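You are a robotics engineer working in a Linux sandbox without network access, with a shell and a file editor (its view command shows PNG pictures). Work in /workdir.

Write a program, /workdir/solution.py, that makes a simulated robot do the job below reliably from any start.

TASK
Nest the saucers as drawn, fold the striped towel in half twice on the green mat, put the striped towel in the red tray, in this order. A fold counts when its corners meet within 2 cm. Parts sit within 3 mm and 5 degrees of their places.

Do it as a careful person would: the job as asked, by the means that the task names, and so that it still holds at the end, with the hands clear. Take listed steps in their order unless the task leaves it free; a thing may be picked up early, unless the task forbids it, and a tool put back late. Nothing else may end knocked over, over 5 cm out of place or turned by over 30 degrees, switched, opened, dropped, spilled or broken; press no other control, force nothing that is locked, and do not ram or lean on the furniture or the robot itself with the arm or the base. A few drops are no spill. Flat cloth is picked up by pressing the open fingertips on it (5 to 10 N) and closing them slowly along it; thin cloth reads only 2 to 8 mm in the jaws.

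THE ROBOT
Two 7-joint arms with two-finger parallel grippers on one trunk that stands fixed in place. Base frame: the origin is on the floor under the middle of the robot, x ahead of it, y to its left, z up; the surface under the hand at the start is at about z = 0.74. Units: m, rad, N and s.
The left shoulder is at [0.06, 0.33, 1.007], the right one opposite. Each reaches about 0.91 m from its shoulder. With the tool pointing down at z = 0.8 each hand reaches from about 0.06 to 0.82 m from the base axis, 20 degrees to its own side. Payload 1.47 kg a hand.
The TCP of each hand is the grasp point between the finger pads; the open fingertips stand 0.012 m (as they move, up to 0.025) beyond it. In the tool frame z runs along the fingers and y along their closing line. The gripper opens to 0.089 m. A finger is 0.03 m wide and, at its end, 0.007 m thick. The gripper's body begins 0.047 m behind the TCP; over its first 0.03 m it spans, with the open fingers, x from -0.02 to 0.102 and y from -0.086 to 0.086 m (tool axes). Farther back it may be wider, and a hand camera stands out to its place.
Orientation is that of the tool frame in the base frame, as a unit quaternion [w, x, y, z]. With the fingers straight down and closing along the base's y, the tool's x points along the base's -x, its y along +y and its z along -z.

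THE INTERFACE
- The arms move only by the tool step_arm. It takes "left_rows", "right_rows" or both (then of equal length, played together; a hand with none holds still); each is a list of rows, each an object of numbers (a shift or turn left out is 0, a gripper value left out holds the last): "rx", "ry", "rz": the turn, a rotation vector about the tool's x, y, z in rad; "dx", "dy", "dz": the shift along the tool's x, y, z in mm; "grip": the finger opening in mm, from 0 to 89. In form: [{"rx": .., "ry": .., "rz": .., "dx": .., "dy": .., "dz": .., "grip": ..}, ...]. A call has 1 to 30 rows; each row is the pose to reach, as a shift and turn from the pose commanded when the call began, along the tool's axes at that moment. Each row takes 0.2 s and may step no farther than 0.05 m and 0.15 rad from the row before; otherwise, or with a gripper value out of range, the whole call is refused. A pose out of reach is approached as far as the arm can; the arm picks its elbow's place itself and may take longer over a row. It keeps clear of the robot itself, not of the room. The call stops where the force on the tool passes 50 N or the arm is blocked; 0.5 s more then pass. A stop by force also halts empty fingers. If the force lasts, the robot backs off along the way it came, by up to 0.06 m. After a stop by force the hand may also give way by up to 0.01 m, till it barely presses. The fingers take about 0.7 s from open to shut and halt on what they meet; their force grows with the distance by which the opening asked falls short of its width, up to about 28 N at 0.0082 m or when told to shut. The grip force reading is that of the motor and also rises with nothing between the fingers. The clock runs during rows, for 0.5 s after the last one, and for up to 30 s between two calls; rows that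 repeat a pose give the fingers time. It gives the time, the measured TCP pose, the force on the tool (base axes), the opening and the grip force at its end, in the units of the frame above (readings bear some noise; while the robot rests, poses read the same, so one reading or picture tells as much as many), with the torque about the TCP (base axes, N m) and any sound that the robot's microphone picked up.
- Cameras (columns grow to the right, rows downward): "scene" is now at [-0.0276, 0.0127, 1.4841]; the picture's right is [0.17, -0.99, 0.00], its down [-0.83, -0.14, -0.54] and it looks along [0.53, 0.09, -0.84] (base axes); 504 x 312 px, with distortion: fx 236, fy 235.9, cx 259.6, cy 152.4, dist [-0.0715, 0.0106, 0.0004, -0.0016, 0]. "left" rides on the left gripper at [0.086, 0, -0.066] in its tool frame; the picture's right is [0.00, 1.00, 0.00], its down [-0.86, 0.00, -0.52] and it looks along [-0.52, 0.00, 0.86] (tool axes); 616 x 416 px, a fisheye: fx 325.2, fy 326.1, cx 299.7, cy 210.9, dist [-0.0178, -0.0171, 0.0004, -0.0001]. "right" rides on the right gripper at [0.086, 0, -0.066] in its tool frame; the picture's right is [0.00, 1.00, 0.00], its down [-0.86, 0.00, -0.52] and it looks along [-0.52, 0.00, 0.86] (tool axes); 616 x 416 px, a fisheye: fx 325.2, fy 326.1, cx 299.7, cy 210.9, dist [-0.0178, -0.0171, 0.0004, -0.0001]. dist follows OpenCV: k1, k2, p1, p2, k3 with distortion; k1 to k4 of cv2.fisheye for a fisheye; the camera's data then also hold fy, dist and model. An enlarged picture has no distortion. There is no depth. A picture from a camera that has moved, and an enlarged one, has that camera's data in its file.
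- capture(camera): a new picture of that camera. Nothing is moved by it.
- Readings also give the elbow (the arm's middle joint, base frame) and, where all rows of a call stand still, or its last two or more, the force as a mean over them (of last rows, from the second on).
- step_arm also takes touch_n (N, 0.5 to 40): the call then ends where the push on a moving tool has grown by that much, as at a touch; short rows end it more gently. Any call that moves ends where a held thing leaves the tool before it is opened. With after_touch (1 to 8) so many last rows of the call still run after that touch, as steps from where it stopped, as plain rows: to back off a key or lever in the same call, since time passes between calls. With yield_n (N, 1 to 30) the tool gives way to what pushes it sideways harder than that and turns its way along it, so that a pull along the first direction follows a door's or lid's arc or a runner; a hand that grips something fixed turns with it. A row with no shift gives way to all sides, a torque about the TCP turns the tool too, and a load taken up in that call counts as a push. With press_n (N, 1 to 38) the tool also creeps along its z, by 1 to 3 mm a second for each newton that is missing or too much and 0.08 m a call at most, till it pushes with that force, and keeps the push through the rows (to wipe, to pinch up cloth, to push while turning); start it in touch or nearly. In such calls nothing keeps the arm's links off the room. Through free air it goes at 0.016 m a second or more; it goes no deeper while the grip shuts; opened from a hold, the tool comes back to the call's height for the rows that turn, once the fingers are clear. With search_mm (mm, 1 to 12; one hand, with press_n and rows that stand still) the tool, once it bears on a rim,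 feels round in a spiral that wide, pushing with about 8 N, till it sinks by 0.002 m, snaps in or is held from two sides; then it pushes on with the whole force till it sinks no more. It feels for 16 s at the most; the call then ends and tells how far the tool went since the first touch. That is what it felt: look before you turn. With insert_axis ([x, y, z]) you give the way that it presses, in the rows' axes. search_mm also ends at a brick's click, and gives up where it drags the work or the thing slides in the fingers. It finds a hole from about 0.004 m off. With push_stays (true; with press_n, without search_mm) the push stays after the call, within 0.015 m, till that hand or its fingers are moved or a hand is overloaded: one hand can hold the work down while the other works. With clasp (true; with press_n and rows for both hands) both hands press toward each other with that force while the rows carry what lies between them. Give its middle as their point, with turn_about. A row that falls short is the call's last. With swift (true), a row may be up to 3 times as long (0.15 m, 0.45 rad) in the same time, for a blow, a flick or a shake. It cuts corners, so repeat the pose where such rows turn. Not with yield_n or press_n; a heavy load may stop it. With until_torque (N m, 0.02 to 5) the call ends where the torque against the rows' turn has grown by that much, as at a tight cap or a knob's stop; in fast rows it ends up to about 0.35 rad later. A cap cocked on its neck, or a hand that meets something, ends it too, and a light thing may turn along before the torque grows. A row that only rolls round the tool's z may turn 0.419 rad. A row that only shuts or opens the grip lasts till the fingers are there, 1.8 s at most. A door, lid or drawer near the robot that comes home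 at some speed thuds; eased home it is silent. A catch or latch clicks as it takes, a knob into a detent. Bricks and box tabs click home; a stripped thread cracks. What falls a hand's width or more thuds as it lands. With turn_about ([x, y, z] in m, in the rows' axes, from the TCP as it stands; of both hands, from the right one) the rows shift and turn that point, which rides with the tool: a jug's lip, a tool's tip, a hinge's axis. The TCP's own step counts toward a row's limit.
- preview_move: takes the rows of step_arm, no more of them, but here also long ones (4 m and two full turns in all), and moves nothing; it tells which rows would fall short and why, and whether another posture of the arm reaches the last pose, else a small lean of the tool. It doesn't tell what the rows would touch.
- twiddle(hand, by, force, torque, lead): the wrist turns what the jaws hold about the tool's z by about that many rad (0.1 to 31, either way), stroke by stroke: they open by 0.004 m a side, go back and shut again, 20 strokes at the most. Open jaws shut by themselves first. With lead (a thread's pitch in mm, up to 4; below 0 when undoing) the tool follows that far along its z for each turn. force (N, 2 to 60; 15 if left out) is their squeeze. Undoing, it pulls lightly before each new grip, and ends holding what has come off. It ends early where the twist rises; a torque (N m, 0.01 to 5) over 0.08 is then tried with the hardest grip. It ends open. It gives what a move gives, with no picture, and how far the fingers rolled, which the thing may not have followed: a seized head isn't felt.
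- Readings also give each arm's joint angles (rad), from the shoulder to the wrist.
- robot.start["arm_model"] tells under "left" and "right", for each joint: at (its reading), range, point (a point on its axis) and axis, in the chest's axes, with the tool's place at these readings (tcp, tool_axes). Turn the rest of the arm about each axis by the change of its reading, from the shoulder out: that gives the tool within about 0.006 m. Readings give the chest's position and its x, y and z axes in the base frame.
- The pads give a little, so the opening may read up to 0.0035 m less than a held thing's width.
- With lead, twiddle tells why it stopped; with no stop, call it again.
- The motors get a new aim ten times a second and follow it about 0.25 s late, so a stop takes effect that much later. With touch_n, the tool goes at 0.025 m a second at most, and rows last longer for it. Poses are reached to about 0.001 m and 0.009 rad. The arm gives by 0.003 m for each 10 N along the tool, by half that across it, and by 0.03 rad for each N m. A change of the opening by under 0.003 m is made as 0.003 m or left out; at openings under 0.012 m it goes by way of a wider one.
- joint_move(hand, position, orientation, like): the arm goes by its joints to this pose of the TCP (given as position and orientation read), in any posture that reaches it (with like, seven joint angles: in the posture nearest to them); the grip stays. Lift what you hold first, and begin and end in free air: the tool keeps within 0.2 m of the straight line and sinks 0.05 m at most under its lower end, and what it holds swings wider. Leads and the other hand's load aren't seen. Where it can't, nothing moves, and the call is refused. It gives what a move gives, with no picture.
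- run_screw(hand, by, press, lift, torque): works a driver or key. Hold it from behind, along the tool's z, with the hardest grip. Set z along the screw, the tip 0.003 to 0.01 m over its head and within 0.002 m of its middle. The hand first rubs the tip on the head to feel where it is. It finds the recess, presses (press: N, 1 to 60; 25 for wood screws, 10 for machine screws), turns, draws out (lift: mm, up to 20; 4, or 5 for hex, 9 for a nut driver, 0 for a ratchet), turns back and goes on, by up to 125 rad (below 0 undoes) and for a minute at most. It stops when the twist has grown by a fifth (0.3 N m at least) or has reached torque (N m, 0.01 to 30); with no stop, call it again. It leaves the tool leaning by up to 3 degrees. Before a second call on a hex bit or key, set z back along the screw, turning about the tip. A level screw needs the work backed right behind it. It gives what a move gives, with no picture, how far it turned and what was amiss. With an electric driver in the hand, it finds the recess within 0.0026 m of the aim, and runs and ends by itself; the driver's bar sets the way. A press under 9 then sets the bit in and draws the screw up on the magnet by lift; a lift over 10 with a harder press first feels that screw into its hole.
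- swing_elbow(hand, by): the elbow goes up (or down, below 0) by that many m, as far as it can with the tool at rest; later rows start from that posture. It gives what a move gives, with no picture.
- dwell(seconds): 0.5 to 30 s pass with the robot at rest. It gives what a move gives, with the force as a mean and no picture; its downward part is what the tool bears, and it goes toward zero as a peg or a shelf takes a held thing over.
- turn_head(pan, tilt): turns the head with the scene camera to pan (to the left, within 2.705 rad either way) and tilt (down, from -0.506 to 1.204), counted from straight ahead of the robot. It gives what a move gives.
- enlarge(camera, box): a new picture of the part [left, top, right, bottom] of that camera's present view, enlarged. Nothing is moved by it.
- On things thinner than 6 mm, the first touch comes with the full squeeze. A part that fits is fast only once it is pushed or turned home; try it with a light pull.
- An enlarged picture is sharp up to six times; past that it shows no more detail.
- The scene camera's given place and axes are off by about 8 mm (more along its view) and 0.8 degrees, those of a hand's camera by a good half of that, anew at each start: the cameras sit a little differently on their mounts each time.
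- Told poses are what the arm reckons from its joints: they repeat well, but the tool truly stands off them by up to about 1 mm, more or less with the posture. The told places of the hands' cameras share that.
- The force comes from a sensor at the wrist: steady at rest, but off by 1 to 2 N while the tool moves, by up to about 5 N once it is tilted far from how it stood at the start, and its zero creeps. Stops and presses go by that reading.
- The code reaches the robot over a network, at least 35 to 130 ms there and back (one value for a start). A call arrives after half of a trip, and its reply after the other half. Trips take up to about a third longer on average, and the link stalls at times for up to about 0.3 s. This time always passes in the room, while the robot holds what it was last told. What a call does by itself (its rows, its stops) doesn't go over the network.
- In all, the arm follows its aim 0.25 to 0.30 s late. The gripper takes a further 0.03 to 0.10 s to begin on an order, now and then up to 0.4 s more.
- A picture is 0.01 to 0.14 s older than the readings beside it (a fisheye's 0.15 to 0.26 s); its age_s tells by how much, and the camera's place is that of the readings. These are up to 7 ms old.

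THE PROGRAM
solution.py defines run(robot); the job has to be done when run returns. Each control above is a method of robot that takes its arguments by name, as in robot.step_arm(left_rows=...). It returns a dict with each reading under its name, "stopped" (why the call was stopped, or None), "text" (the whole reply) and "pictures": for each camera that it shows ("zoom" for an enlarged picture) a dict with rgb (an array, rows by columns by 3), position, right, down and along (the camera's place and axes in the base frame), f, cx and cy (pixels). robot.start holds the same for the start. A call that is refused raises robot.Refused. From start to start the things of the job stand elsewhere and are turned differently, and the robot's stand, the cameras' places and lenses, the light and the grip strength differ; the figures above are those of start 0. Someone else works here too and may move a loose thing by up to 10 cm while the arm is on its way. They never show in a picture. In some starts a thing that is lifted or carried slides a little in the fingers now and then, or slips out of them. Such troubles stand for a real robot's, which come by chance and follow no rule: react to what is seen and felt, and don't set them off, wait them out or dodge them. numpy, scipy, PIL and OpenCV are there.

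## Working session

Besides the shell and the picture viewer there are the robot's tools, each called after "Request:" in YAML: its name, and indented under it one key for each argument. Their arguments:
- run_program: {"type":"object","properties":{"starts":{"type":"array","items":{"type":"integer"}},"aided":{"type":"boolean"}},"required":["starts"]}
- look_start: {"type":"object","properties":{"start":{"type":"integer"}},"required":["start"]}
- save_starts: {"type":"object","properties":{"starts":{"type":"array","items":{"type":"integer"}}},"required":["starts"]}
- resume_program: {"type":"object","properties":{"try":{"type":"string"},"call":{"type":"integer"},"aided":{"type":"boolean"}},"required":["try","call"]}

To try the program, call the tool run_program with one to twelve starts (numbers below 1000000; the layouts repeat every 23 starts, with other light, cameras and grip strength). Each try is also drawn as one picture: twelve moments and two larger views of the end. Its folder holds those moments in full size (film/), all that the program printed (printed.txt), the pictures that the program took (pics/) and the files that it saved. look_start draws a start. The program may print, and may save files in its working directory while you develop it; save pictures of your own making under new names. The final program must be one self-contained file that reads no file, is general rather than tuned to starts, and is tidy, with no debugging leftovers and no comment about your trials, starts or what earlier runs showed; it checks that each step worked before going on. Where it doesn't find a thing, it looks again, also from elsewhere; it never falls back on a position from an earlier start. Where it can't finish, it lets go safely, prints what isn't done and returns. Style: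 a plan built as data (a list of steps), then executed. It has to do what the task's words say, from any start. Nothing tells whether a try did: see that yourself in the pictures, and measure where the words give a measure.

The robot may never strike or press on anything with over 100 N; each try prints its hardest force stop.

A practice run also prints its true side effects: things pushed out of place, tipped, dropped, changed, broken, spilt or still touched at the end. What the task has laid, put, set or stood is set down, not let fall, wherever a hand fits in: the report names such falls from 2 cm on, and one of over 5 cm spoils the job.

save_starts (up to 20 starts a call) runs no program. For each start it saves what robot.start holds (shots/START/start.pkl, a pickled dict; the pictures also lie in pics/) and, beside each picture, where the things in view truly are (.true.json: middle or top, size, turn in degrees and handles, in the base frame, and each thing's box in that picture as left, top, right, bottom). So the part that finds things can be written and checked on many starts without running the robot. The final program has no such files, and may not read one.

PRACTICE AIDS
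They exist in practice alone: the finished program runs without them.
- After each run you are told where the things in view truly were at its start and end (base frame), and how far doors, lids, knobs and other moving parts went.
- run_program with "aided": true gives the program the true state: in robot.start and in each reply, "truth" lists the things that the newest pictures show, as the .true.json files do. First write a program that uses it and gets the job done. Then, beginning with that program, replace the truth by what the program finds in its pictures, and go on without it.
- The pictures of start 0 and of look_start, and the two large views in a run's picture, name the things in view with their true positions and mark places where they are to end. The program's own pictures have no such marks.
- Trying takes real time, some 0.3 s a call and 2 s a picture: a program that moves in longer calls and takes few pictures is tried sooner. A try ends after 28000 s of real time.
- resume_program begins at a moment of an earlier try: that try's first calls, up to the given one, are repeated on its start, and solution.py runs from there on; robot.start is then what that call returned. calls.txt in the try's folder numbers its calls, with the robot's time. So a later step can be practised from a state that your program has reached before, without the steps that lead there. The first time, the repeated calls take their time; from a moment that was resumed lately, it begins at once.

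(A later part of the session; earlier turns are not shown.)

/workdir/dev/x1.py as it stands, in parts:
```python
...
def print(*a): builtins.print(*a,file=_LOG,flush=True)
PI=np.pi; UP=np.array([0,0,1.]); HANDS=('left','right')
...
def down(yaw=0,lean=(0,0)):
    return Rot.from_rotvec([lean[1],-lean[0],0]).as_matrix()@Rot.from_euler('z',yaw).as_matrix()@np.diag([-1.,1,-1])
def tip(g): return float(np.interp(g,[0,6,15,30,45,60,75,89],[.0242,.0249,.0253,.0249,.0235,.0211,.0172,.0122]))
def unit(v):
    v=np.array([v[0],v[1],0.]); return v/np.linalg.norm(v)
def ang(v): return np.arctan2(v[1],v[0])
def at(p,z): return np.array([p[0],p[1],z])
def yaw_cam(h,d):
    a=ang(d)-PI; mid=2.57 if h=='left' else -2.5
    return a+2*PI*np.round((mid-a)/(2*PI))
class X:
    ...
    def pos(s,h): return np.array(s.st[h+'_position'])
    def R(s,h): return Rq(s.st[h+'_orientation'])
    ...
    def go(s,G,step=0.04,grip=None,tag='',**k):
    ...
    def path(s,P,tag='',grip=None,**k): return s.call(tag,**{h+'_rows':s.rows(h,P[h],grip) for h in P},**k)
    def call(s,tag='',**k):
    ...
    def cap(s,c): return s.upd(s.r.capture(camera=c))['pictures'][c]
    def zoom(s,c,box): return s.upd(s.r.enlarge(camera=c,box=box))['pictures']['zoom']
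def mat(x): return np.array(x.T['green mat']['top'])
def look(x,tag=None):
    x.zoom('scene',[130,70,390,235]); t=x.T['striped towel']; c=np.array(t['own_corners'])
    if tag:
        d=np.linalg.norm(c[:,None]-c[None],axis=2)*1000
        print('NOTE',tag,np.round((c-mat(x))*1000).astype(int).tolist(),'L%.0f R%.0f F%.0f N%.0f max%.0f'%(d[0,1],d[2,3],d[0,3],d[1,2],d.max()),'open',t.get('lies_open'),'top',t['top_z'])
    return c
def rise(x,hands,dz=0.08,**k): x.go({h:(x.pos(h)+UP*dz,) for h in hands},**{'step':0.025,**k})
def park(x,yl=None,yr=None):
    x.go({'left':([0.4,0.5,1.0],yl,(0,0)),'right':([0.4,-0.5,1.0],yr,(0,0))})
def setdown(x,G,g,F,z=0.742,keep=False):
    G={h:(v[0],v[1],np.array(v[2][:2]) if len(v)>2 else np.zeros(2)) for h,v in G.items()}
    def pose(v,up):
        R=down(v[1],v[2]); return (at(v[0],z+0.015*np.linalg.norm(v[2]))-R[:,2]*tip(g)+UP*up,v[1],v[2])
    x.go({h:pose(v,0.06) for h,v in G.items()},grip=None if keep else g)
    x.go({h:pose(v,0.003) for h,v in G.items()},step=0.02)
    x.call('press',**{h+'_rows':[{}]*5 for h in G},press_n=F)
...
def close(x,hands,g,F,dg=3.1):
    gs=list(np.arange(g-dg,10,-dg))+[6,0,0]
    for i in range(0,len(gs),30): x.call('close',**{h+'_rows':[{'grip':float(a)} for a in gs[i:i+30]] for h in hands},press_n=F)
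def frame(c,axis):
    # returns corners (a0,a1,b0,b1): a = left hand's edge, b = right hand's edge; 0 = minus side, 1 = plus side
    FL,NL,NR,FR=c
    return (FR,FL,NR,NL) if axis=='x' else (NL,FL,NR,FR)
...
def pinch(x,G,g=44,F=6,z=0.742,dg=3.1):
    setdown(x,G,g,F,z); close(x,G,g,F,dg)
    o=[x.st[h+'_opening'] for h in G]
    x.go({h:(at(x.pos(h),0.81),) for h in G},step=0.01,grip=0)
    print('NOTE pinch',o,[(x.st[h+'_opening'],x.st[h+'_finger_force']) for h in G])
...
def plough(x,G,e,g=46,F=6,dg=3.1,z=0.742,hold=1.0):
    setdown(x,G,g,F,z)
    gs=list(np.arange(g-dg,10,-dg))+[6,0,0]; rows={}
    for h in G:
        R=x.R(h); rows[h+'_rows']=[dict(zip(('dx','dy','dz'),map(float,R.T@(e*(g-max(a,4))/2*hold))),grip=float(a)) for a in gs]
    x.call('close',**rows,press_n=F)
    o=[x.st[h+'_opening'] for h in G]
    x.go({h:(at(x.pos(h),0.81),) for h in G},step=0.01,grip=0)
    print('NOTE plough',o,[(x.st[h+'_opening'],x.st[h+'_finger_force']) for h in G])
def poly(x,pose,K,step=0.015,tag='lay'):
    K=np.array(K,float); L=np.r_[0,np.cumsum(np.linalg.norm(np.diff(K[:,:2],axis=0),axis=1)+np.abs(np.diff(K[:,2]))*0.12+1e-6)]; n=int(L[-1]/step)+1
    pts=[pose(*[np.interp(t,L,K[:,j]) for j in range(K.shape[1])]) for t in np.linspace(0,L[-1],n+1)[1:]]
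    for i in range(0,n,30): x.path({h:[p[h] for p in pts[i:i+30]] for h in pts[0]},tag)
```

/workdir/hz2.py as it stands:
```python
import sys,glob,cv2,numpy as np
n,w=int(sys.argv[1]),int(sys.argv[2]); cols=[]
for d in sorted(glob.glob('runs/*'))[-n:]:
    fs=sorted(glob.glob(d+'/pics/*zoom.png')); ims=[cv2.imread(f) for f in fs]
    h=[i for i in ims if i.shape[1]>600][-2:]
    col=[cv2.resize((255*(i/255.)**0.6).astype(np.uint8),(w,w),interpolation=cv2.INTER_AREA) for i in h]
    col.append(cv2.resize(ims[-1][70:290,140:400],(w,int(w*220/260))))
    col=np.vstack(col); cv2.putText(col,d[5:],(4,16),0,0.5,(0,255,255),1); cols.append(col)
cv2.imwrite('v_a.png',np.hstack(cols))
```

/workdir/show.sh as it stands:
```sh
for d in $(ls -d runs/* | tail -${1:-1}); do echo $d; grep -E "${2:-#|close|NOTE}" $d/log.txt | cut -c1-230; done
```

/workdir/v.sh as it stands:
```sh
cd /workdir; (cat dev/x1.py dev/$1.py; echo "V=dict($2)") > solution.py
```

View /workdir/v_a.png

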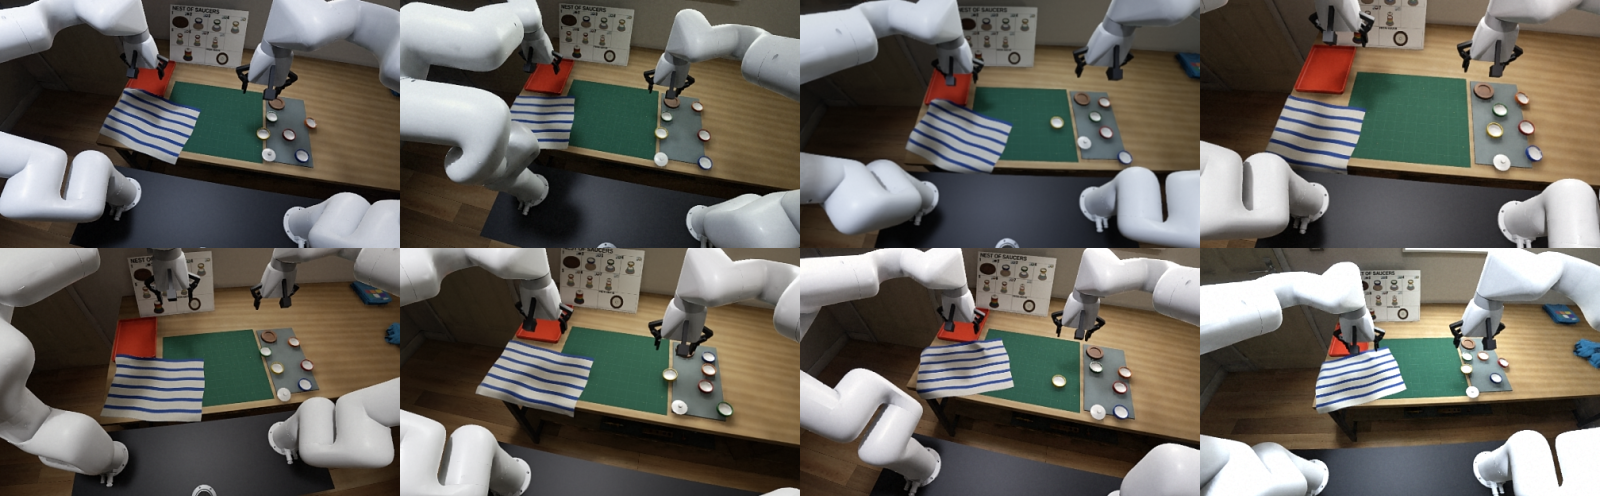

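```bash
cd /workdir && python3 - <<'EOF'
s=open('dev/x1.py').read()
s=s.replace("gs=list(np.arange(g-dg,10,-dg))+[6,0,0]; rows={}","gs=list(np.arange(g-dg,11,-dg))+[0,0]; rows={}")
s=s.replace("    gs=list(np.arange(g-dg,10,-dg))+[6,0,0]\n","    gs=list(np.arange(g-dg,11,-dg))+[0,0]\n")
s=s.replace("def look(x,tag=None):\n    x.zoom('scene',[130,70,390,235])","def look(x,tag=None):\n    x.zoom('scene',[100,50,400,236])")
s+='''
def reach(h,tipp,yaw,lean,g=0):
    sh=np.array([0.06,0.33 if h=='left' else -0.33,1.007]); out=unit(tipp-sh)[:2]
    for a in np.arange(0,0.8,0.01):
        l=np.array(lean[:2])+out*a; z=down(yaw,l)[:,2]; p=tipp-z*tip(g)
        if np.linalg.norm(p-z*0.247-sh)<0.695: break
    return p,yaw,l
'''
open('dev/x1.py','w').write(s)
EOF
cat > dev/e30.py <<'EOF'
def wrap(h,d): return yaw_cam(h,d)
def onmat(x):
    m=mat(x); FL,NL,NR,FR=look(x); e=unit(FR-NR); u=np.array([-e[1],e[0],0])
    p=FR-e*0.15+u*0.03; cx=min(max(m[0]-0.04,0.46),m[0]+0.04); q=np.array([cx,m[1]-0.18,0])
    setdown(x,{'right':(p,yaw_cam('right',u))},89,6); z=x.pos('right')[2]
    k=p+(q-p)*np.array([1,0.55,0])
    x.go({'right':(at(k,z),-PI/2)},step=0.02,press_n=6); x.go({'right':(at(q,z),-PI/2)},step=0.02,press_n=6); rise(x,['right'],0.12)
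def fold1(x,v):
    m=mat(x); far,near=('left','right') if m[1]>=0 else ('right','left')
    ex=np.array([1.,0,0]); park(x,*[yaw_cam(h,ex if h==far else -ex) for h in HANDS])
    c=look(x,'flat'); a0,a1,b0,b1=frame(c,'x'); u=unit(a1+b1-a0-b0); e=unit(a0+a1-b0-b1)
    G={far:((a0+a1)/2-e*0.025,yaw_cam(far,e)),near:((b0+b1)/2+e*0.025,yaw_cam(near,-e))}
    l=np.linalg.norm(reach(far,at(G[far][0],0.742),G[far][1],(0,0))[2]); print('NOTE lean',l)
    G[far]=(*G[far],e*l*1.2); pinch(x,G)
    P={h:x.pos(h)+x.R(h)[:,2]*0.024 for h in G}; d=u*v['sg']; z0=P[near][2]-0.74
    miss=0.25-(P[far]-P[near])@e; P[near]=P[near]-e*max(miss,0)
    end=0.15 if (far=='left')==(v['sg']>0) else 0.03
    if v['sg']<0: end=min(end,0.105)
    def pose(s,z,a): return {h:reach(h,at(P[h]+d*s,0.74+z),G[h][1],-d*a) for h in G}
    poly(x,pose,[(0,z0,0),(end*0.3-0.066,0.16,0),(end-0.22,0.212,0)],step=0.015)
    poly(x,pose,[(end-0.22,0.212,0),(end,0.008,0.4)],step=0.012)
    x.call('open',**{h+'_rows':[{'grip':25}]*2 for h in G}); x.go({h:(x.pos(h)-x.R(h)[:,2]*0.07,) for h in G},step=0.02)
    park(x,yaw_cam('left',u),yaw_cam('right',-u)); return look(x,'f1')
def rel2(x,tag,ref):
    c=look(x); d=np.linalg.norm(c[:,None]-c[None],axis=2)*1000; o=c.mean(0) if ref is None else c[ref].copy(); o[2]=0.74
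    print('NOTE',tag,*[n+str(q) for n,q in zip(('FL','NL','NR','FR'),np.round((c-o)*1000).astype(int).tolist())],'max %.0f xy %.0f'%(d.max(),1000*np.linalg.norm((c[:,None]-c[None])[...,:2],axis=2).max())); return c
def fold2(x,v):
    m=mat(x); FL,NL,NR,FR=look(x); e=unit(FL+FR-NL-NR); u=np.array([-e[1],e[0],0]); o=(NL+NR)/2
    op,cl=('right','left') if v['sg']>0 else ('left','right'); w=u*v['sg']; s=(v['d']-v['g']/2)/1000
    G={op:(o+w*v['io']/1000+e*s,yaw_cam(op,-w),e*v['t']),cl:(o+w*v['ic']/1000+e*(s-0.006),yaw_cam(cl,w),e*v['t'])}
    plough(x,G,e,v['g'],v['F'],v['dg'])
    P={h:x.pos(h)+x.R(h)[:,2]*0.024 for h in HANDS}; C=(P['left']+P['right'])/2; th=ang(e); half=np.linalg.norm(P['left']-P['right'])/2
    def pose(s,z,a,y,r):
        ee=np.array([np.cos(r),np.sin(r),0]); uu=np.array([-ee[1],ee[0],0])
        return {h:reach(h,np.array([s,y,0.74+z])+uu*k*half,yaw_cam(h,uu*k),ee*a) for h,k in (('left',1),('right',-1))}
    T=max(m[0]-0.2,0.33); E=T+0.26+v['drag']; y=float(np.clip(0,m[1]-0.09,m[1]+0.11))
    poly(x,pose,[(C[0],C[2]-0.74,v['t'],C[1],th),(T+0.02,0.18,0,C[1],th),(T,0.295,0,(C[1]+y)/2,th/2),(T,0.297,0,y,0)],step=0.015)
    poly(x,pose,[(T,0.297,0,y,0),(T+0.04,0.25,0,y,0),(T+0.11,0.23,0,y,0),(E-v['drag']-0.02,v['hd']+0.02,0,y,0),(E,v['hd'],0,y,0)],step=0.015); c=rel2(x,'dragged',0)
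    B=(c[0]+c[3])/2; sB=B[0]; A=(c[1]+c[2])/2; dy=B[1]-A[1]
    H=v['H']; F=sB+v['short']/1000; L=v['lean']
    poly(x,pose,[(E,v['hd'],0,y,0),(sB+0.21,H,0,y+dy/3,0),(sB+0.13,H,L/2,y+dy,0),(F+0.045,H*0.7,L,y+dy,0),(F+0.008,0.03,L,y+dy,0),(F,v['zr'],L,y+dy,0)],step=0.012); rel2(x,'down',0)
    x.call('open',**{h+'_rows':[{'grip':v['og']}]*2 for h in HANDS}); rise(x,HANDS,0.04)
    for h in HANDS: x.zoom(h,[170,100,430,330])
    park(x); rel2(x,'free',0)
def run(robot):
    v=dict(sg=1,io=20,ic=170,d=31,g=44,t=0.08,F=6,dg=3.1,lean=0.3,H=0.105,short=22,og=30,drag=0.05,hd=0.06,zr=0.008,stage=0); v.update(V); print('NOTE',V)
    x=X(robot); x.cap('scene')
    if v['stage']<1:
        robot.turn_head(pan=0.1,tilt=0.95); park(x,None,-PI/2); x.cap('scene'); onmat(x)
    if v['stage']<2: fold1(x,v)
    fold2(x,v)
EOF
sh v.sh e30 ""
```

```text
(no output)
```

Request:
run_program:
  starts: [6,21,18,13]
  aided: true

```text
start 6: the program crashed; ended at 84 s after 33 calls; force stops 0; side effects: brush towel is still touched; picture: runs/042_start6/film.png
truly, at the start (base frame, m): blue mixing saucer middle [0.29, -0.413, 0.753], turned 78.0 degrees; green mixing saucer middle [0.463, -0.311, 0.755], turned -106.0 degrees; yellow mixing saucer middle [0.37, -0.28, 0.755], turned -143.0 degrees; orange mixing saucer middle [0.528, -0.409, 0.754], turned 123.0 degrees; red mixing saucer middle [0.392, -0.403, 0.755], turned 78.0 degrees; saucer lid middle [0.248, -0.294, 0.76], turned 140.0 degrees; striped towel middle [0.306, 0.424, 0.728], its own corners [[0.482, 0.558, 0.664], [0.184, 0.556, 0.632], [0.178, 0.246, 0.684], [0.431, 0.212, 0.744]], 78% lying open; green mat top [0.425, 0.05, 0.74], turned -90.0 degrees; linen tray top [0.625, 0.425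, 0.744], turned -90.0 degrees; saucer board middle [0.425, -0.305, 0.743], turned -90.0 degrees; saucer stand middle [0.555, -0.257, 0.753], turned -90.0 degrees; red tray middle [0.625, 0.425, 0.752], turned -90.0 degrees
truly, at the end (base frame, m): blue mixing saucer middle [0.29, -0.413, 0.753], turned 78.0 degrees; green mixing saucer middle [0.463, -0.311, 0.755], turned -106.0 degrees; yellow mixing saucer middle [0.37, -0.28, 0.755], turned -143.0 degrees; orange mixing saucer middle [0.528, -0.409, 0.754], turned 123.0 degrees; red mixing saucer middle [0.392, -0.403, 0.755], turned 78.0 degrees; saucer lid middle [0.248, -0.294, 0.76], turned 140.0 degrees; striped towel middle [0.406, 0.118, 0.749], its own corners [[0.571, 0.032, 0.741], [0.275, 0.007, 0.741], [0.3, 0.013, 0.799], [0.562, 0.032, 0.748]], 49% lying open; green mat top [0.425, 0.05, 0.74], turned -90.0 degrees; linen tray top [0.625, 0.425, 0.744], turned -90.0 degrees; saucer board middle [0.425, -0.305, 0.743], turned -90.0 degrees; saucer stand middle [0.555, -0.257, 0.753], turned -90.0 degrees; red tray middle [0.625, 0.425, 0.752], turned -90.0 degrees
Traceback (most recent call last):
  File "solution.py", line 219, in run
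    fold2(x,v)
    ~~~~~^^^^^
  File "solution.py", line 205, in fold2
    poly(x,pose,[(C[0],C[2]-0.74,v['t'],C[1],th),(T+0.02,0.18,0,C[1],th),(T,0.295,0,(C[1]+y)/2,th/2),(T,0.297,0,y,0)],step=0.015)
    ~~~~^^^^^^^^^^^^^^^^^^^^^^^^^^^^^^^^^^^^^^^^^^^^^^^^^^^^^^^^^^^^^^^^^^^^^^^^^^^^^^^^^^^^^^^^^^^^^^^^^^^^^^^^^^^^^^^^^^^^^^^^^
  File "solution.py", line 161, in poly
    for i in range(0,n,30): x.path({h:[p[h] for p in pts[i:i+30]] for h in pts[0]},tag)
                            ~~~~~~^^^^^^^^^^^^^^^^^^^^^^^^^^^^^^^^^^^^^^^^^^^^^^^^^^^^^
  File "solution.py", line 52, in path
    def path(s,P,tag='',grip=None,**k): return s.call(tag,**{h+'_rows':s.rows(h,P[h],grip) for h in P},**k)
                                               ~~~~~~^^^^^^^^^^^^^^^^^^^^^^^^^^^^^^^^^^^^^^^^^^^^^^^^^^^^^^
  File "solution.py", line 54, in call
    r=s.upd(s.r.step_arm(**k))
            ~~~~~~~~~~~~^^^^^
Refused: row 19 steps farther than a row can; nothing moved

start 21: the program crashed; ended at 43 s after 20 calls; force stops 0; side effects: brush towel is still touched; picture: runs/042_start21/film.png
truly, at the start (base frame, m): blue mixing saucer middle [0.459, -0.485, 0.755], turned 10.0 degrees; green mixing saucer middle [0.604, -0.373, 0.755], turned 95.0 degrees; yellow mixing saucer middle [0.521, -0.348, 0.754], turned 60.0 degrees; orange mixing saucer middle [0.606, -0.464, 0.755], turned -19.0 degrees; red mixing saucer middle [0.557, -0.562, 0.754], turned 169.0 degrees; saucer lid middle [0.388, -0.344, 0.759], turned -23.0 degrees; striped towel middle [0.505, 0.208, 0.741], its own corners [[0.591, 0.43, 0.694], [0.323, 0.371, 0.712], [0.424, -0.033, 0.742], [0.708, 0.062, 0.744]], 100% lying open; green mat top [0.575, -0.1, 0.74], turned -90.0 degrees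; linen tray top [0.775, 0.275, 0.744], turned -90.0 degrees; saucer board middle [0.575, -0.455, 0.743], turned -90.0 degrees
truly, at the end (base frame, m): blue mixing saucer middle [0.459, -0.485, 0.755], turned 10.0 degrees; green mixing saucer middle [0.604, -0.373, 0.755], turned 95.0 degrees; yellow mixing saucer middle [0.521, -0.348, 0.754], turned 60.0 degrees; orange mixing saucer middle [0.606, -0.464, 0.755], turned -19.0 degrees; red mixing saucer middle [0.557, -0.562, 0.754], turned 169.0 degrees; saucer lid middle [0.388, -0.344, 0.759], turned -23.0 degrees; striped towel middle [0.535, -0.131, 0.769], its own corners [[0.692, 0.023, 0.741], [0.392, 0.023, 0.741], [0.388, -0.278, 0.742], [0.687, -0.275, 0.744]], 74% lying open; green mat top [0.575, -0.1, 0.74], turned -90.0 degrees; linen tray top [0.775, 0.275, 0.744], turned -90.0 degrees; saucer stand middle [0.705, -0.407, 0.753], turned -90.0 degrees; saucer board middle [0.575, -0.455, 0.743], turned -90.0 degrees; saucer leaflet middle [1.029, 0.065, 0.873], turned -90.0 degrees; red tray middle [0.775, 0.275, 0.752], turned -90.0 degrees
Traceback (most recent call last):
  File "solution.py", line 218, in run
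    if v['stage']<2: fold1(x,v)
                     ~~~~~^^^^^
  File "solution.py", line 189, in fold1
    poly(x,pose,[(end-0.22,0.212,0),(end,0.008,0.4)],step=0.012)
    ~~~~^^^^^^^^^^^^^^^^^^^^^^^^^^^^^^^^^^^^^^^^^^^^^^^^^^^^^^^^
  File "solution.py", line 161, in poly
    for i in range(0,n,30): x.path({h:[p[h] for p in pts[i:i+30]] for h in pts[0]},tag)
                            ~~~~~~^^^^^^^^^^^^^^^^^^^^^^^^^^^^^^^^^^^^^^^^^^^^^^^^^^^^^
  File "solution.py", line 52, in path
    def path(s,P,tag='',grip=None,**k): return s.call(tag,**{h+'_rows':s.rows(h,P[h],grip) for h in P},**k)
                                               ~~~~~~^^^^^^^^^^^^^^^^^^^^^^^^^^^^^^^^^^^^^^^^^^^^^^^^^^^^^^
  File "solution.py", line 54, in call
    r=s.upd(s.r.step_arm(**k))
            ~~~~~~~~~~~~^^^^^
Refused: row 1 steps farther than a row can; nothing moved

start 18: the program crashed; ended at 80 s after 33 calls; force stops 0; side effects: brush towel is still touched; picture: runs/042_start18/film.png
truly, at the start (base frame, m): blue mixing saucer middle [0.681, -0.308, 0.755], turned -4.0 degrees; green mixing saucer middle [0.431, -0.349, 0.755], turned -90.0 degrees; yellow mixing saucer middle [0.552, -0.143, 0.753], turned 69.0 degrees; orange mixing saucer middle [0.608, -0.303, 0.755], turned -90.0 degrees; red mixing saucer middle [0.521, -0.284, 0.755], turned -11.0 degrees; saucer lid middle [0.41, -0.181, 0.76], turned -141.0 degrees; striped towel middle [0.456, 0.402, 0.738], its own corners [[0.626, 0.605, 0.741], [0.329, 0.624, 0.723], [0.325, 0.209, 0.691], [0.587, 0.184, 0.744]], 95% lying open; green mat top [0.575, 0.1, 0.74], turned -90.0 degrees; linen tray top [0.775, 0.475, 0.744], turned -90.0 degrees; saucer board middle [0.575, -0.255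, 0.743], turned -90.0 degrees; saucer stand middle [0.705, -0.207, 0.753], turned -90.0 degrees
truly, at the end (base frame, m): blue mixing saucer middle [0.681, -0.308, 0.755], turned -4.0 degrees; green mixing saucer middle [0.431, -0.349, 0.755], turned -90.0 degrees; yellow mixing saucer middle [0.552, -0.143, 0.753], turned 69.0 degrees; orange mixing saucer middle [0.608, -0.303, 0.755], turned -90.0 degrees; red mixing saucer middle [0.521, -0.284, 0.755], turned -11.0 degrees; saucer lid middle [0.41, -0.181, 0.76], turned -141.0 degrees; striped towel middle [0.52, 0.161, 0.751], its own corners [[0.676, 0.066, 0.741], [0.406, 0.055, 0.779], [0.407, 0.056, 0.797], [0.672, 0.069, 0.747]], 48% lying open; green mat top [0.575, 0.1, 0.74], turned -90.0 degrees; linen tray top [0.775, 0.475, 0.744], turned -90.0 degrees; saucer board middle [0.575, -0.255, 0.743], turned -90.0 degrees; saucer stand middle [0.705, -0.207, 0.753], turned -90.0 degrees
Traceback (most recent call last):
  File "solution.py", line 219, in run
    fold2(x,v)
    ~~~~~^^^^^
  File "solution.py", line 205, in fold2
    poly(x,pose,[(C[0],C[2]-0.74,v['t'],C[1],th),(T+0.02,0.18,0,C[1],th),(T,0.295,0,(C[1]+y)/2,th/2),(T,0.297,0,y,0)],step=0.015)
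    ~~~~^^^^^^^^^^^^^^^^^^^^^^^^^^^^^^^^^^^^^^^^^^^^^^^^^^^^^^^^^^^^^^^^^^^^^^^^^^^^^^^^^^^^^^^^^^^^^^^^^^^^^^^^^^^^^^^^^^^^^^^^^
  File "solution.py", line 161, in poly
    for i in range(0,n,30): x.path({h:[p[h] for p in pts[i:i+30]] for h in pts[0]},tag)
                            ~~~~~~^^^^^^^^^^^^^^^^^^^^^^^^^^^^^^^^^^^^^^^^^^^^^^^^^^^^^
  File "solution.py", line 52, in path
    def path(s,P,tag='',grip=None,**k): return s.call(tag,**{h+'_rows':s.rows(h,P[h],grip) for h in P},**k)
                                               ~~~~~~^^^^^^^^^^^^^^^^^^^^^^^^^^^^^^^^^^^^^^^^^^^^^^^^^^^^^^
  File "solution.py", line 54, in call
    r=s.upd(s.r.step_arm(**k))
            ~~~~~~~~~~~~^^^^^
Refused: row 18 steps farther than a row can; nothing moved

start 13: the program crashed; ended at 43 s after 20 calls; force stops 0; side effects: brush towel is still touched; picture: runs/042_start13/film.png
truly, at the start (base frame, m): blue mixing saucer middle [0.266, -0.488, 0.755], turned 103.0 degrees; green mixing saucer middle [0.461, -0.361, 0.755], turned -27.0 degrees; yellow mixing saucer middle [0.363, -0.389, 0.755], turned -35.0 degrees; orange mixing saucer middle [0.503, -0.523, 0.755], turned -64.0 degrees; red mixing saucer middle [0.362, -0.537, 0.755], turned 153.0 degrees; saucer lid middle [0.233, -0.381, 0.759], turned 87.0 degrees; striped towel middle [0.342, 0.168, 0.742], its own corners [[0.518, 0.355, 0.773], [0.231, 0.402, 0.741], [0.17, -0.015, 0.727], [0.462, -0.058, 0.744]], 100% lying open; green mat top [0.425, -0.1, 0.74], turned -90.0 degrees; linen tray top [0.625, 0.275, 0.744], turned -90.0 degrees; saucer stand middle [0.555, -0.407, 0.753], turned -90.0 degrees; saucer board middle [0.425, -0.455, 0.743], turned -90.0 degrees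; red tray middle [0.625, 0.275, 0.752], turned -90.0 degrees
truly, at the end (base frame, m): blue mixing saucer middle [0.266, -0.488, 0.755], turned 103.0 degrees; green mixing saucer middle [0.461, -0.361, 0.755], turned -27.0 degrees; yellow mixing saucer middle [0.363, -0.389, 0.755], turned -35.0 degrees; orange mixing saucer middle [0.503, -0.523, 0.755], turned -64.0 degrees; red mixing saucer middle [0.362, -0.537, 0.755], turned 153.0 degrees; saucer lid middle [0.233, -0.381, 0.759], turned 87.0 degrees; striped towel middle [0.449, -0.215, 0.834], its own corners [[0.601, -0.176, 0.741], [0.304, -0.179, 0.741], [0.304, -0.231, 0.741], [0.599, -0.214, 0.741]], 13% lying open; green mat top [0.425, -0.1, 0.74], turned -90.0 degrees; linen tray top [0.625, 0.275, 0.744], turned -90.0 degrees; saucer stand middle [0.555, -0.407, 0.753], turned -90.0 degrees; saucer board middle [0.425, -0.455, 0.743], turned -90.0 degrees; saucer leaflet middle [0.879, 0.057, 0.873], turned -89.0 degrees
Traceback (most recent call last):
  File "solution.py", line 218, in run
    if v['stage']<2: fold1(x,v)
                     ~~~~~^^^^^
  File "solution.py", line 189, in fold1
    poly(x,pose,[(end-0.22,0.212,0),(end,0.008,0.4)],step=0.012)
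    ~~~~^^^^^^^^^^^^^^^^^^^^^^^^^^^^^^^^^^^^^^^^^^^^^^^^^^^^^^^^
  File "solution.py", line 161, in poly
    for i in range(0,n,30): x.path({h:[p[h] for p in pts[i:i+30]] for h in pts[0]},tag)
                            ~~~~~~^^^^^^^^^^^^^^^^^^^^^^^^^^^^^^^^^^^^^^^^^^^^^^^^^^^^^
  File "solution.py", line 52, in path
    def path(s,P,tag='',grip=None,**k): return s.call(tag,**{h+'_rows':s.rows(h,P[h],grip) for h in P},**k)
                                               ~~~~~~^^^^^^^^^^^^^^^^^^^^^^^^^^^^^^^^^^^^^^^^^^^^^^^^^^^^^^
  File "solution.py", line 54, in call
    r=s.upd(s.r.step_arm(**k))
            ~~~~~~~~~~~~^^^^^
Refused: row 1 steps farther than a row can; nothing moved
```

```bash
cd /workdir && sh show.sh 4 "#|NOTE"; python3 hz2.py 4 280
```

```text
runs/042_start13
NOTE {}
NOTE flat [[149, 218, 1], [-121, 206, 1], [-109, -216, 2], [186, -202, 4]] L270 R295 F422 N422 max511 open 0.99 top 0.768
NOTE lean 0.0
NOTE pinch [0.0036, 0.0023] [(0.0023, 24.3), (0.0023, 23.7)]
    # lay left hand out of reach, approached as far as the arm can: row 14 (row 14: the arm would meet the other arm; short by 0.004 m and 0.0 rad)
runs/042_start18
NOTE {}
NOTE flat [[88, 218, 1], [-195, 207, 1], [-183, -214, 3], [112, -204, 4]] L283 R295 F423 N421 max513 open 1.0 top 0.76
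NOTE lean 0.0
NOTE pinch [0.0023, 0.0027] [(0.0023, 27.8), (0.0027, 3.9)]
NOTE f1 [[106, -33, 1], [-194, -49, 1], [-190, -48, 4], [101, -30, 7]] L300 R292 F8 N5 max300 open 0.52 top 0.756
NOTE plough [0.0097, 0.0023] [(0.0097, 27.9), (0.0023, 27.9)]
runs/042_start21
NOTE {}
NOTE flat [[114, 205, 1], [-182, 207, 1], [-190, -214, 2], [108, -215, 4]] L296 R298 F420 N421 max518 open 1.0 top 0.744
NOTE lean 0.0
NOTE pinch [0.0036, 0.0024] [(0.0024, 27.9), (0.0024, 28.4)]
    # lay left hand out of reach, approached as far as the arm can: row 4 (row 4: the arm would meet the other arm; short by 0.009 m and 0.0 rad)
runs/042_start6
NOTE {}
NOTE flat [[86, 224, 2], [-121, 206, 1], [-111, -216, 2], [184, -188, 4]] L208 R296 F423 N422 max498 open 0.89 top 0.764
NOTE lean 0.0
NOTE pinch [0.0032, 0.0024] [(0.0028, 3.8), (0.0024, 28.3)]
NOTE f1 [[147, -17, 1], [-151, -53, 1], [-154, -44, 4], [138, -18, 8]] L300 R293 F11 N10 max302 open 0.51 top 0.755
NOTE plough [0.008, 0.0052] [(0.0028, 12.5), (0.0024, 27.9)]
```

View /workdir/v_a.png

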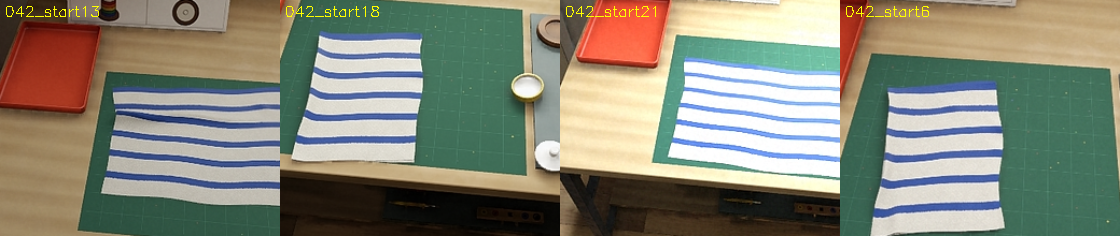

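```bash
cd /workdir && for s in 6 18; do grep -E "press|close" runs/042_start$s/log.txt | tail -4 | cut -c1-130; tail -9 runs/042_start$s/calls.txt | tr '\n' ';'; echo; done
```

```text
79.5 press left [0.2562, 0.1706, 0.7653] F [-1.5, 2.4, 7.5] T [0.01, 0.19, -0.03] op 0.0444 0.9 
79.5 press right [0.2787, 0.0214, 0.765] F [-1.1, -2.4, 7.2] T [-0.15, 0.21, 0.04] op 0.0448 1.4 
82.5 close left [0.2766, 0.1724, 0.7668] F [-1.7, -1.7, 4.8] T [-0.01, 0.01, 0.02] op 0.0052 4.1 
82.5 close right [0.2985, 0.0255, 0.7666] F [-1.0, 1.4, 3.6] T [0.04, -0.01, 0.01] op 0.008 27.2 
24 68.7 s step_arm;25 72.6 s step_arm;26 72.7 s enlarge;27 72.8 s enlarge;28 76.7 s step_arm;29 77.9 s step_arm;30 79.5 s step_arm;31 82.5 s step_arm;32 84.2 s step_arm;
74.0 press left [0.3749, 0.2211, 0.7656] F [-2.0, 1.4, 6.4] T [-0.05, 0.2, -0.04] op 0.0447 1.6 
74.0 press right [0.389, 0.0727, 0.7659] F [-2.0, -1.5, 5.8] T [-0.06, 0.24, 0.01] op 0.0443 1.3 
77.6 close left [0.3947, 0.2221, 0.7668] F [-1.6, -0.1, 7.0] T [-0.03, 0.02, 0.01] op 0.0023 27.6 
77.6 close right [0.4095, 0.0746, 0.7669] F [-1.8, -0.2, 4.6] T [-0.01, -0.02, -0.01] op 0.0097 27.9 
24 61.7 s step_arm;25 65.5 s step_arm;26 65.6 s enlarge;27 65.7 s enlarge;28 70.2 s step_arm;29 72.3 s step_arm;30 74.0 s step_arm;31 77.6 s step_arm;32 79.3 s step_arm;
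```

```bash
cd /workdir && python3 - <<'EOF'
s=open('dev/x1.py').read()
i=s.index('def poly('); j=s.index('def reach(')
s=s[:i]+'''def poly(x,pose,K,step=0.015,tag='lay'):
    K=np.array(K,float); pts=[]
    for a,b in zip(K[:-1],K[1:]):
        A,B=pose(*a),pose(*b); n=int(max(max(np.linalg.norm(A[h][0]-B[h][0])/step,(abs(A[h][1]-B[h][1])+np.linalg.norm(np.array(A[h][2])-B[h][2]))/0.07) for h in A))+1
        pts+=[pose(*(a+(b-a)*t)) for t in np.linspace(0,1,n+1)[1:]]
    for i in range(0,len(pts),30): x.path({h:[p[h] for p in pts[i:i+30]] for h in pts[0]},tag)
def plough2(x,G,e,g=72,F=7,dg=3.1,t2=3.0,tmax=0.13,stages=1,ff=0,snap=None):
    # G: hand -> (point of the holding finger's inner face, yaw); e points from the edge into the cloth
    tl=lambda g:min(tmax,t2/(g+7))
    setdown(x,{h:(v[0]-e*g/2000,v[1],e*tl(g)) for h,v in G.items()},g,F,0.740)
    gs=list(np.arange(g-dg,11,-dg))+[0,0]; g0=g
    def tcp(h,g):
        R=down(G[h][1],e*tl(max(g,8))); a=R[:,1]*np.sign(R[:,1]@e)
        return -a*max(g,6)/2000-R[:,2]*(tip(g) if ff else 0.023),G[h][1],e[:2]*tl(max(g,8))
    if snap: snap()
    for part in np.array_split(np.array(gs),stages):
        rows={}
        for h in G:
            p0,_,_=tcp(h,g0); R0=down(G[h][1],e*tl(max(g0,8))); rr=[]
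            for a in part:
                p,yw,l=tcp(h,a); rr.append(dict(zip(('dx','dy','dz','rx','ry','rz'),map(float,np.r_[R0.T@(p-p0)*1000,Rot.from_matrix(R0.T@down(yw,l)).as_rotvec()])),grip=float(a)))
            rows[h+'_rows']=rr
        x.call('close',**rows,press_n=F); g0=part[-1]
        if snap: snap()
    o=[x.st[h+'_opening'] for h in G]
    x.go({h:(at(x.pos(h),0.81),) for h in G},step=0.01,grip=0)
    print('NOTE plough',o,[(x.st[h+'_opening'],x.st[h+'_finger_force']) for h in G])
    if snap: snap()
def rel2(x,tag,ref=0):
    c=look(x); d=np.linalg.norm(c[:,None]-c[None],axis=2)*1000; o=c[ref].copy(); o[2]=0.74
    print('NOTE',tag,*[n+str(q).replace(' ','') for n,q in zip(('FL','NL','NR','FR'),np.round((c-o)*1000).astype(int).tolist())],'max %.0f xy %.0f'%(d.max(),1000*np.linalg.norm((c[:,None]-c[None])[...,:2],axis=2).max())); return c
def run(robot):
    try: main(robot)
    except Exception:
        import traceback; print('NOTE CRASH',traceback.format_exc()[-400:].replace('\\n',' | '))
'''+s[j:]
open('dev/x1.py','w').write(s)
EOF
cat > dev/e31.py <<'EOF'
def main(robot):
    v=dict(io=22,ic=165,d=(60,45),m=12,F=7,t2=3.0,stages=4,ff=0); v.update(V); print('NOTE',V)
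    x=X(robot); x.cap('scene'); rows=[]
    for k,d in zip((1,-1),v['d']):
        FL,NL,NR,FR=rel2(x,'begin'); e=unit(FL+FR-NL-NR); u=np.array([-e[1],e[0],0]); o=(NL+NR)/2 if k>0 else (FL+FR)/2; e=e*k
        G={'right':(o+u*v['io']/1000+e*d/1000,yaw_cam('right',-u)),'left':(o+u*v['ic']/1000+e*(d/1000-0.006*k),yaw_cam('left',u))}
        ims={h:[] for h in G}
        def snap():
            for h in G: ims[h].append(x.zoom(h,[190,150,410,330])['rgb'])
        plough2(x,G,e,d+v['m'],v['F'],t2=v['t2'],stages=v['stages'],ff=v['ff'],snap=snap); rel2(x,'up')
        rows+=[np.hstack([cv2.resize((255*(i/255.)**0.6).astype(np.uint8),(220,180),interpolation=cv2.INTER_AREA) for i in ims[h]]) for h in G]
        cv2.imwrite('strip.png',np.vstack(rows)[...,::-1])
        x.go({h:(at(x.pos(h),0.772),) for h in G},step=0.01); x.call('open',**{h+'_rows':[{'grip':30}]*2 for h in G}); rise(x,G,0.1); rel2(x,'free')
EOF
sh v.sh e31 ""
```

```text
(no output)
```

Request:
resume_program:
  try: "042_start6"
  call: 27
  aided: true

```text
start 6: the program ran to its end; ended at 115 s after 53 calls; force stops 0; side effects: none; picture: runs/043_start6/film.png
truly, at the start (base frame, m): blue mixing saucer middle [0.29, -0.413, 0.753], turned 78.0 degrees; green mixing saucer middle [0.463, -0.311, 0.755], turned -106.0 degrees; yellow mixing saucer middle [0.37, -0.28, 0.755], turned -143.0 degrees; orange mixing saucer middle [0.528, -0.409, 0.754], turned 123.0 degrees; red mixing saucer middle [0.392, -0.403, 0.755], turned 78.0 degrees; saucer lid middle [0.248, -0.294, 0.76], turned 140.0 degrees; striped towel middle [0.306, 0.424, 0.728], its own corners [[0.482, 0.558, 0.664], [0.184, 0.556, 0.632], [0.178, 0.246, 0.684], [0.431, 0.212, 0.744]], 78% lying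 open; green mat top [0.425, 0.05, 0.74], turned -90.0 degrees; linen tray top [0.625, 0.425, 0.744], turned -90.0 degrees; saucer board middle [0.425, -0.305, 0.743], turned -90.0 degrees; saucer stand middle [0.555, -0.257, 0.753], turned -90.0 degrees; red tray middle [0.625, 0.425, 0.752], turned -90.0 degrees
truly, at the end (base frame, m): blue mixing saucer middle [0.29, -0.413, 0.753], turned 78.0 degrees; green mixing saucer middle [0.463, -0.311, 0.755], turned -106.0 degrees; yellow mixing saucer middle [0.37, -0.28, 0.755], turned -143.0 degrees; orange mixing saucer middle [0.528, -0.409, 0.754], turned 123.0 degrees; red mixing saucer middle [0.392, -0.403, 0.755], turned 78.0 degrees; saucer lid middle [0.248, -0.294, 0.76], turned 140.0 degrees; striped towel middle [0.409, 0.117, 0.745], its own corners [[0.561, 0.034, 0.742], [0.295, 0.002, 0.741], [0.285, 0.007, 0.743], [0.559, 0.035, 0.762]], 47% lying open; green mat top [0.425, 0.05, 0.74], turned -90.0 degrees; linen tray top [0.625, 0.425, 0.744], turned -90.0 degrees; red tray middle [0.625, 0.425, 0.752], turned -90.0 degrees; saucer stand middle [0.555, -0.257, 0.753], turned -90.0 degrees; saucer leaflet middle [0.879, 0.215, 0.873], turned -90.0 degrees; saucer board middle [0.425, -0.305, 0.743], turned -90.0 degrees
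```

```bash
cd /workdir && sh show.sh 1 "#|NOTE|(close|press) right" | cut -c1-120; cp $(ls -d runs/* | tail -1)/strip.png v_a.png
```

```text
runs/043_start6
NOTE {}
NOTE begin FL[0,0,1] NL[-298,-36,1] NR[-301,-27,4] FR[-9,-1,8] max 302 xy 302
79.5 press right [0.2937, 0.0256, 0.759] F [-0.8, -3.0, 7.5] T [-0.08, 0.22, 0.06] op 0.0728 2.4 
81.5 close right [0.3, 0.0279, 0.7631] F [-5.3, -0.5, 8.9] T [-0.12, 0.27, -0.05] op 0.0544 3.2 
83.6 close right [0.3081, 0.0284, 0.7651] F [-4.4, -0.7, 7.1] T [-0.1, 0.18, -0.04] op 0.0388 2.1 
85.4 close right [0.3161, 0.0289, 0.7662] F [-3.0, -0.7, 6.2] T [-0.06, 0.17, -0.03] op 0.0228 1.8 
87.2 close right [0.3246, 0.0297, 0.7658] F [-2.7, 0.0, 6.6] T [-0.01, -0.01, 0.0] op 0.0056 3.1 
NOTE plough [0.0056, 0.0044] [(0.0036, 28.1), (0.0044, 3.7)]
NOTE up FL[0,0,1] NL[-242,-25,44] NR[-244,-19,48] FR[-12,-1,8] max 249 xy 245
NOTE free FL[0,0,1] NL[-276,-29,1] NR[-291,-26,4] FR[-12,-1,8] max 292 xy 292
NOTE begin FL[0,0,1] NL[-276,-29,1] NR[-291,-26,4] FR[-12,-1,8] max 292 xy 292
100.1 press right [0.5481, 0.0516, 0.762] F [-1.0, -1.5, 6.8] T [-0.06, -0.04, -0.02] op 0.0576 1.6 
101.7 close right [0.5453, 0.0514, 0.7641] F [3.3, 0.0, 6.0] T [-0.1, -0.12, 0.02] op 0.0452 1.9 
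103.3 close right [0.5398, 0.0513, 0.7653] F [4.1, -0.2, 7.5] T [-0.07, -0.1, 0.04] op 0.0324 1.9 
105.0 close right [0.5333, 0.0503, 0.7659] F [2.5, -0.1, 6.6] T [-0.1, -0.08, -0.04] op 0.018 2.0 
107.2 close right [0.5263, 0.0507, 0.7655] F [2.3, 0.6, 6.8] T [-0.06, -0.01, 0.01] op 0.0032 27.7 
NOTE plough [0.0032, 0.0072] [(0.0032, 28.0), (0.0068, 5.3)]
NOTE up FL[0,0,42] NL[-229,-25,1] NR[-239,-21,3] FR[2,2,70] max 251 xy 242
NOTE free FL[0,0,2] NL[-266,-32,1] NR[-276,-27,3] FR[-2,1,22] max 277 xy 277
```

View /workdir/v_a.png

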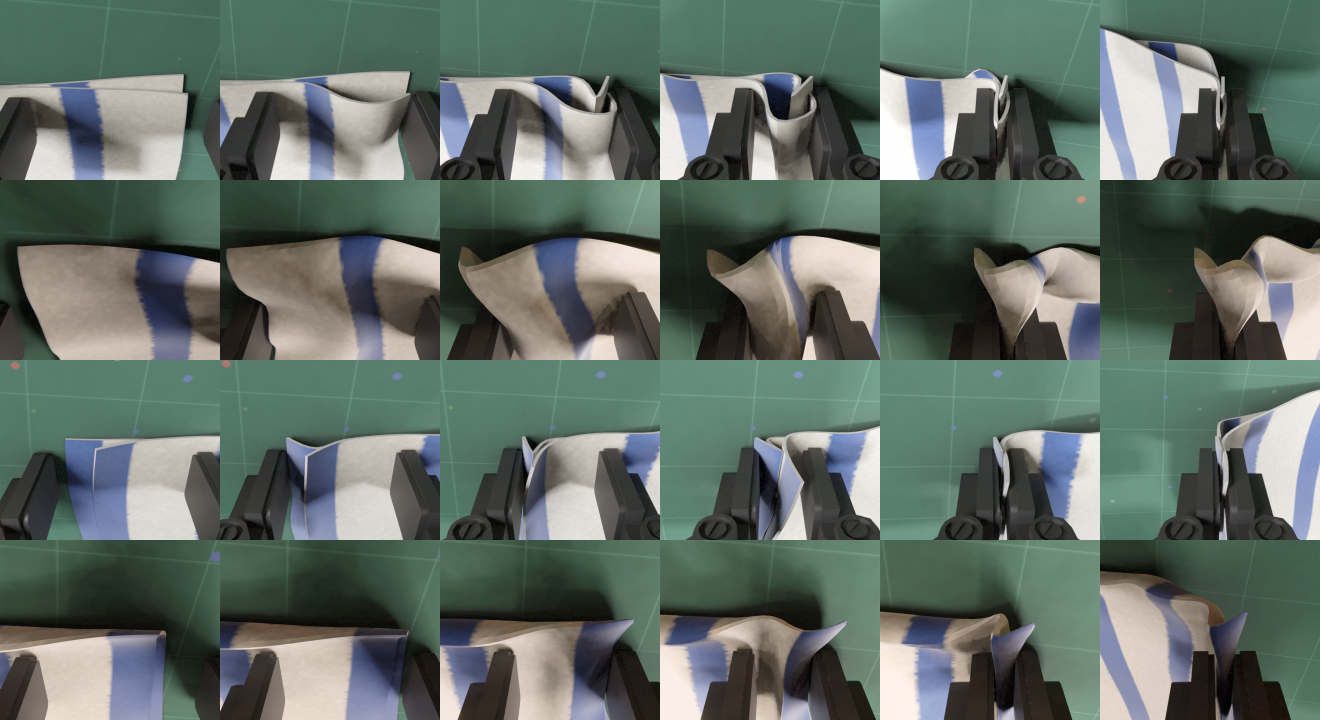

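```bash
cd /workdir && cat > dev/e32.py <<'EOF'
def main(robot):
    v=dict(at=dict(left=110),d=31,m=12,F=7,t2=2.6,lean=0.5,H=0.10,short=30,og=30); v.update(V); print('NOTE',V)
    x=X(robot); x.cap('scene'); FL,NL,NR,FR=rel2(x,'begin'); e=unit(FL+FR-NL-NR); u=np.array([-e[1],e[0],0]); o=(NL+NR)/2
    G={h:(o+u*a/1000+e*(v['d']/1000-0.006*np.sin(a/420*PI)),yaw_cam(h,u if h=='left' and len(v['at'])>1 else -u)) for h,a in v['at'].items()}
    plough2(x,G,e,v['d']+v['m'],v['F'],t2=v['t2']); rel2(x,'up'); ims=[]
    h0=list(G)[0]
    def snap(): ims.append(x.cap(h0)['rgb'][:330,100:500])
    snap()
    P={h:x.pos(h)+x.R(h)[:,2]*0.024 for h in G}
    def pose(s,z,a=0): return {h:reach(h,at(P[h]+e*s,0.74+z),G[h][1],e[:2]*a) for h in G}
    S=0.30-0.028-v['short']/1000; H=v['H']
    poly(x,pose,[(0,.046,0.13),(0.04,H*0.85,0),(S/2,H,-0.1)],step=0.012); rel2(x,'mid'); snap()
    poly(x,pose,[(S/2,H,-0.1),(S-0.05,H*0.75,-v['lean']*0.7),(S-0.01,0.03,-v['lean']),(S,0.012,-v['lean'])],step=0.012); c=rel2(x,'down'); snap()
    x.call('open',**{h+'_rows':[{'grip':v['og']}]*2 for h in G})
    poly(x,pose,[(S,0.012,-v['lean']),(S,0.011,0),(S+0.06,0.009,0),(S+0.06,0.05,0)],step=0.008); snap()
    park(x); rel2(x,'free'); ims.append(x.zoom('scene',[170,100,350,248])['rgb'])
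    cv2.imwrite('strip.png',np.hstack([cv2.resize((255*(i/255.)**0.7).astype(np.uint8),(300,248),interpolation=cv2.INTER_AREA) for i in ims])[...,::-1])
EOF
sh v.sh e32 ""
```

```text
(no output)
```

Request:
resume_program:
  try: "042_start6"
  call: 27
  aided: true

```text
start 6: the program ran to its end; ended at 104 s after 22 calls; force stops 0; side effects: none; picture: runs/044_start6/film.png
truly, at the start (base frame, m): blue mixing saucer middle [0.29, -0.413, 0.753], turned 78.0 degrees; green mixing saucer middle [0.463, -0.311, 0.755], turned -106.0 degrees; yellow mixing saucer middle [0.37, -0.28, 0.755], turned -143.0 degrees; orange mixing saucer middle [0.528, -0.409, 0.754], turned 123.0 degrees; red mixing saucer middle [0.392, -0.403, 0.755], turned 78.0 degrees; saucer lid middle [0.248, -0.294, 0.76], turned 140.0 degrees; striped towel middle [0.306, 0.424, 0.728], its own corners [[0.482, 0.558, 0.664], [0.184, 0.556, 0.632], [0.178, 0.246, 0.684], [0.431, 0.212, 0.744]], 78% lying open; green mat top [0.425, 0.05, 0.74], turned -90.0 degrees; linen tray top [0.625, 0.425, 0.744], turned -90.0 degrees; saucer board middle [0.425, -0.305, 0.743], turned -90.0 degrees; saucer stand middle [0.555, -0.257, 0.753], turned -90.0 degrees; red tray middle [0.625, 0.425, 0.752], turned -90.0 degrees
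truly, at the end (base frame, m): blue mixing saucer middle [0.29, -0.413, 0.753], turned 78.0 degrees; green mixing saucer middle [0.463, -0.311, 0.755], turned -106.0 degrees; yellow mixing saucer middle [0.37, -0.28, 0.755], turned -143.0 degrees; orange mixing saucer middle [0.528, -0.409, 0.754], turned 123.0 degrees; red mixing saucer middle [0.392, -0.403, 0.755], turned 78.0 degrees; saucer lid middle [0.248, -0.294, 0.76], turned 140.0 degrees; striped towel middle [0.49, 0.13, 0.746], its own corners [[0.565, 0.03, 0.741], [0.483, 0.125, 0.747], [0.576, 0.043, 0.741], [0.559, 0.03, 0.744]], 27% lying open; green mat top [0.425, 0.05, 0.74], turned -90.0 degrees; linen tray top [0.625, 0.425, 0.744], turned -90.0 degrees; saucer board middle [0.425, -0.305, 0.743], turned -90.0 degrees; red tray middle [0.625, 0.425, 0.752], turned -90.0 degrees; saucer stand middle [0.555, -0.257, 0.753], turned -90.0 degrees
```

```bash
cd /workdir && sh show.sh 1 "#|NOTE" | cut -c1-420; cp $(ls -d runs/* | tail -1)/strip.png v_a.png
```

```text
runs/044_start6
NOTE {}
NOTE begin FL[0,0,1] NL[-298,-36,1] NR[-301,-27,4] FR[-9,-1,8] max 302 xy 302
NOTE plough [0.0028] [(0.0028, 27.7)]
NOTE up FL[0,0,1] NL[-300,-1,1] NR[-301,11,10] FR[-9,-1,8] max 301 xy 301
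NOTE mid FL[0,0,1] NL[-185,71,36] NR[-198,40,72] FR[-9,-1,8] max 214 xy 202
NOTE down FL[0,0,1] NL[-105,75,13] NR[-19,11,38] FR[-8,0,8] max 130 xy 129
NOTE free FL[0,0,1] NL[-82,95,7] NR[11,13,1] FR[-6,0,4] max 126 xy 125
```

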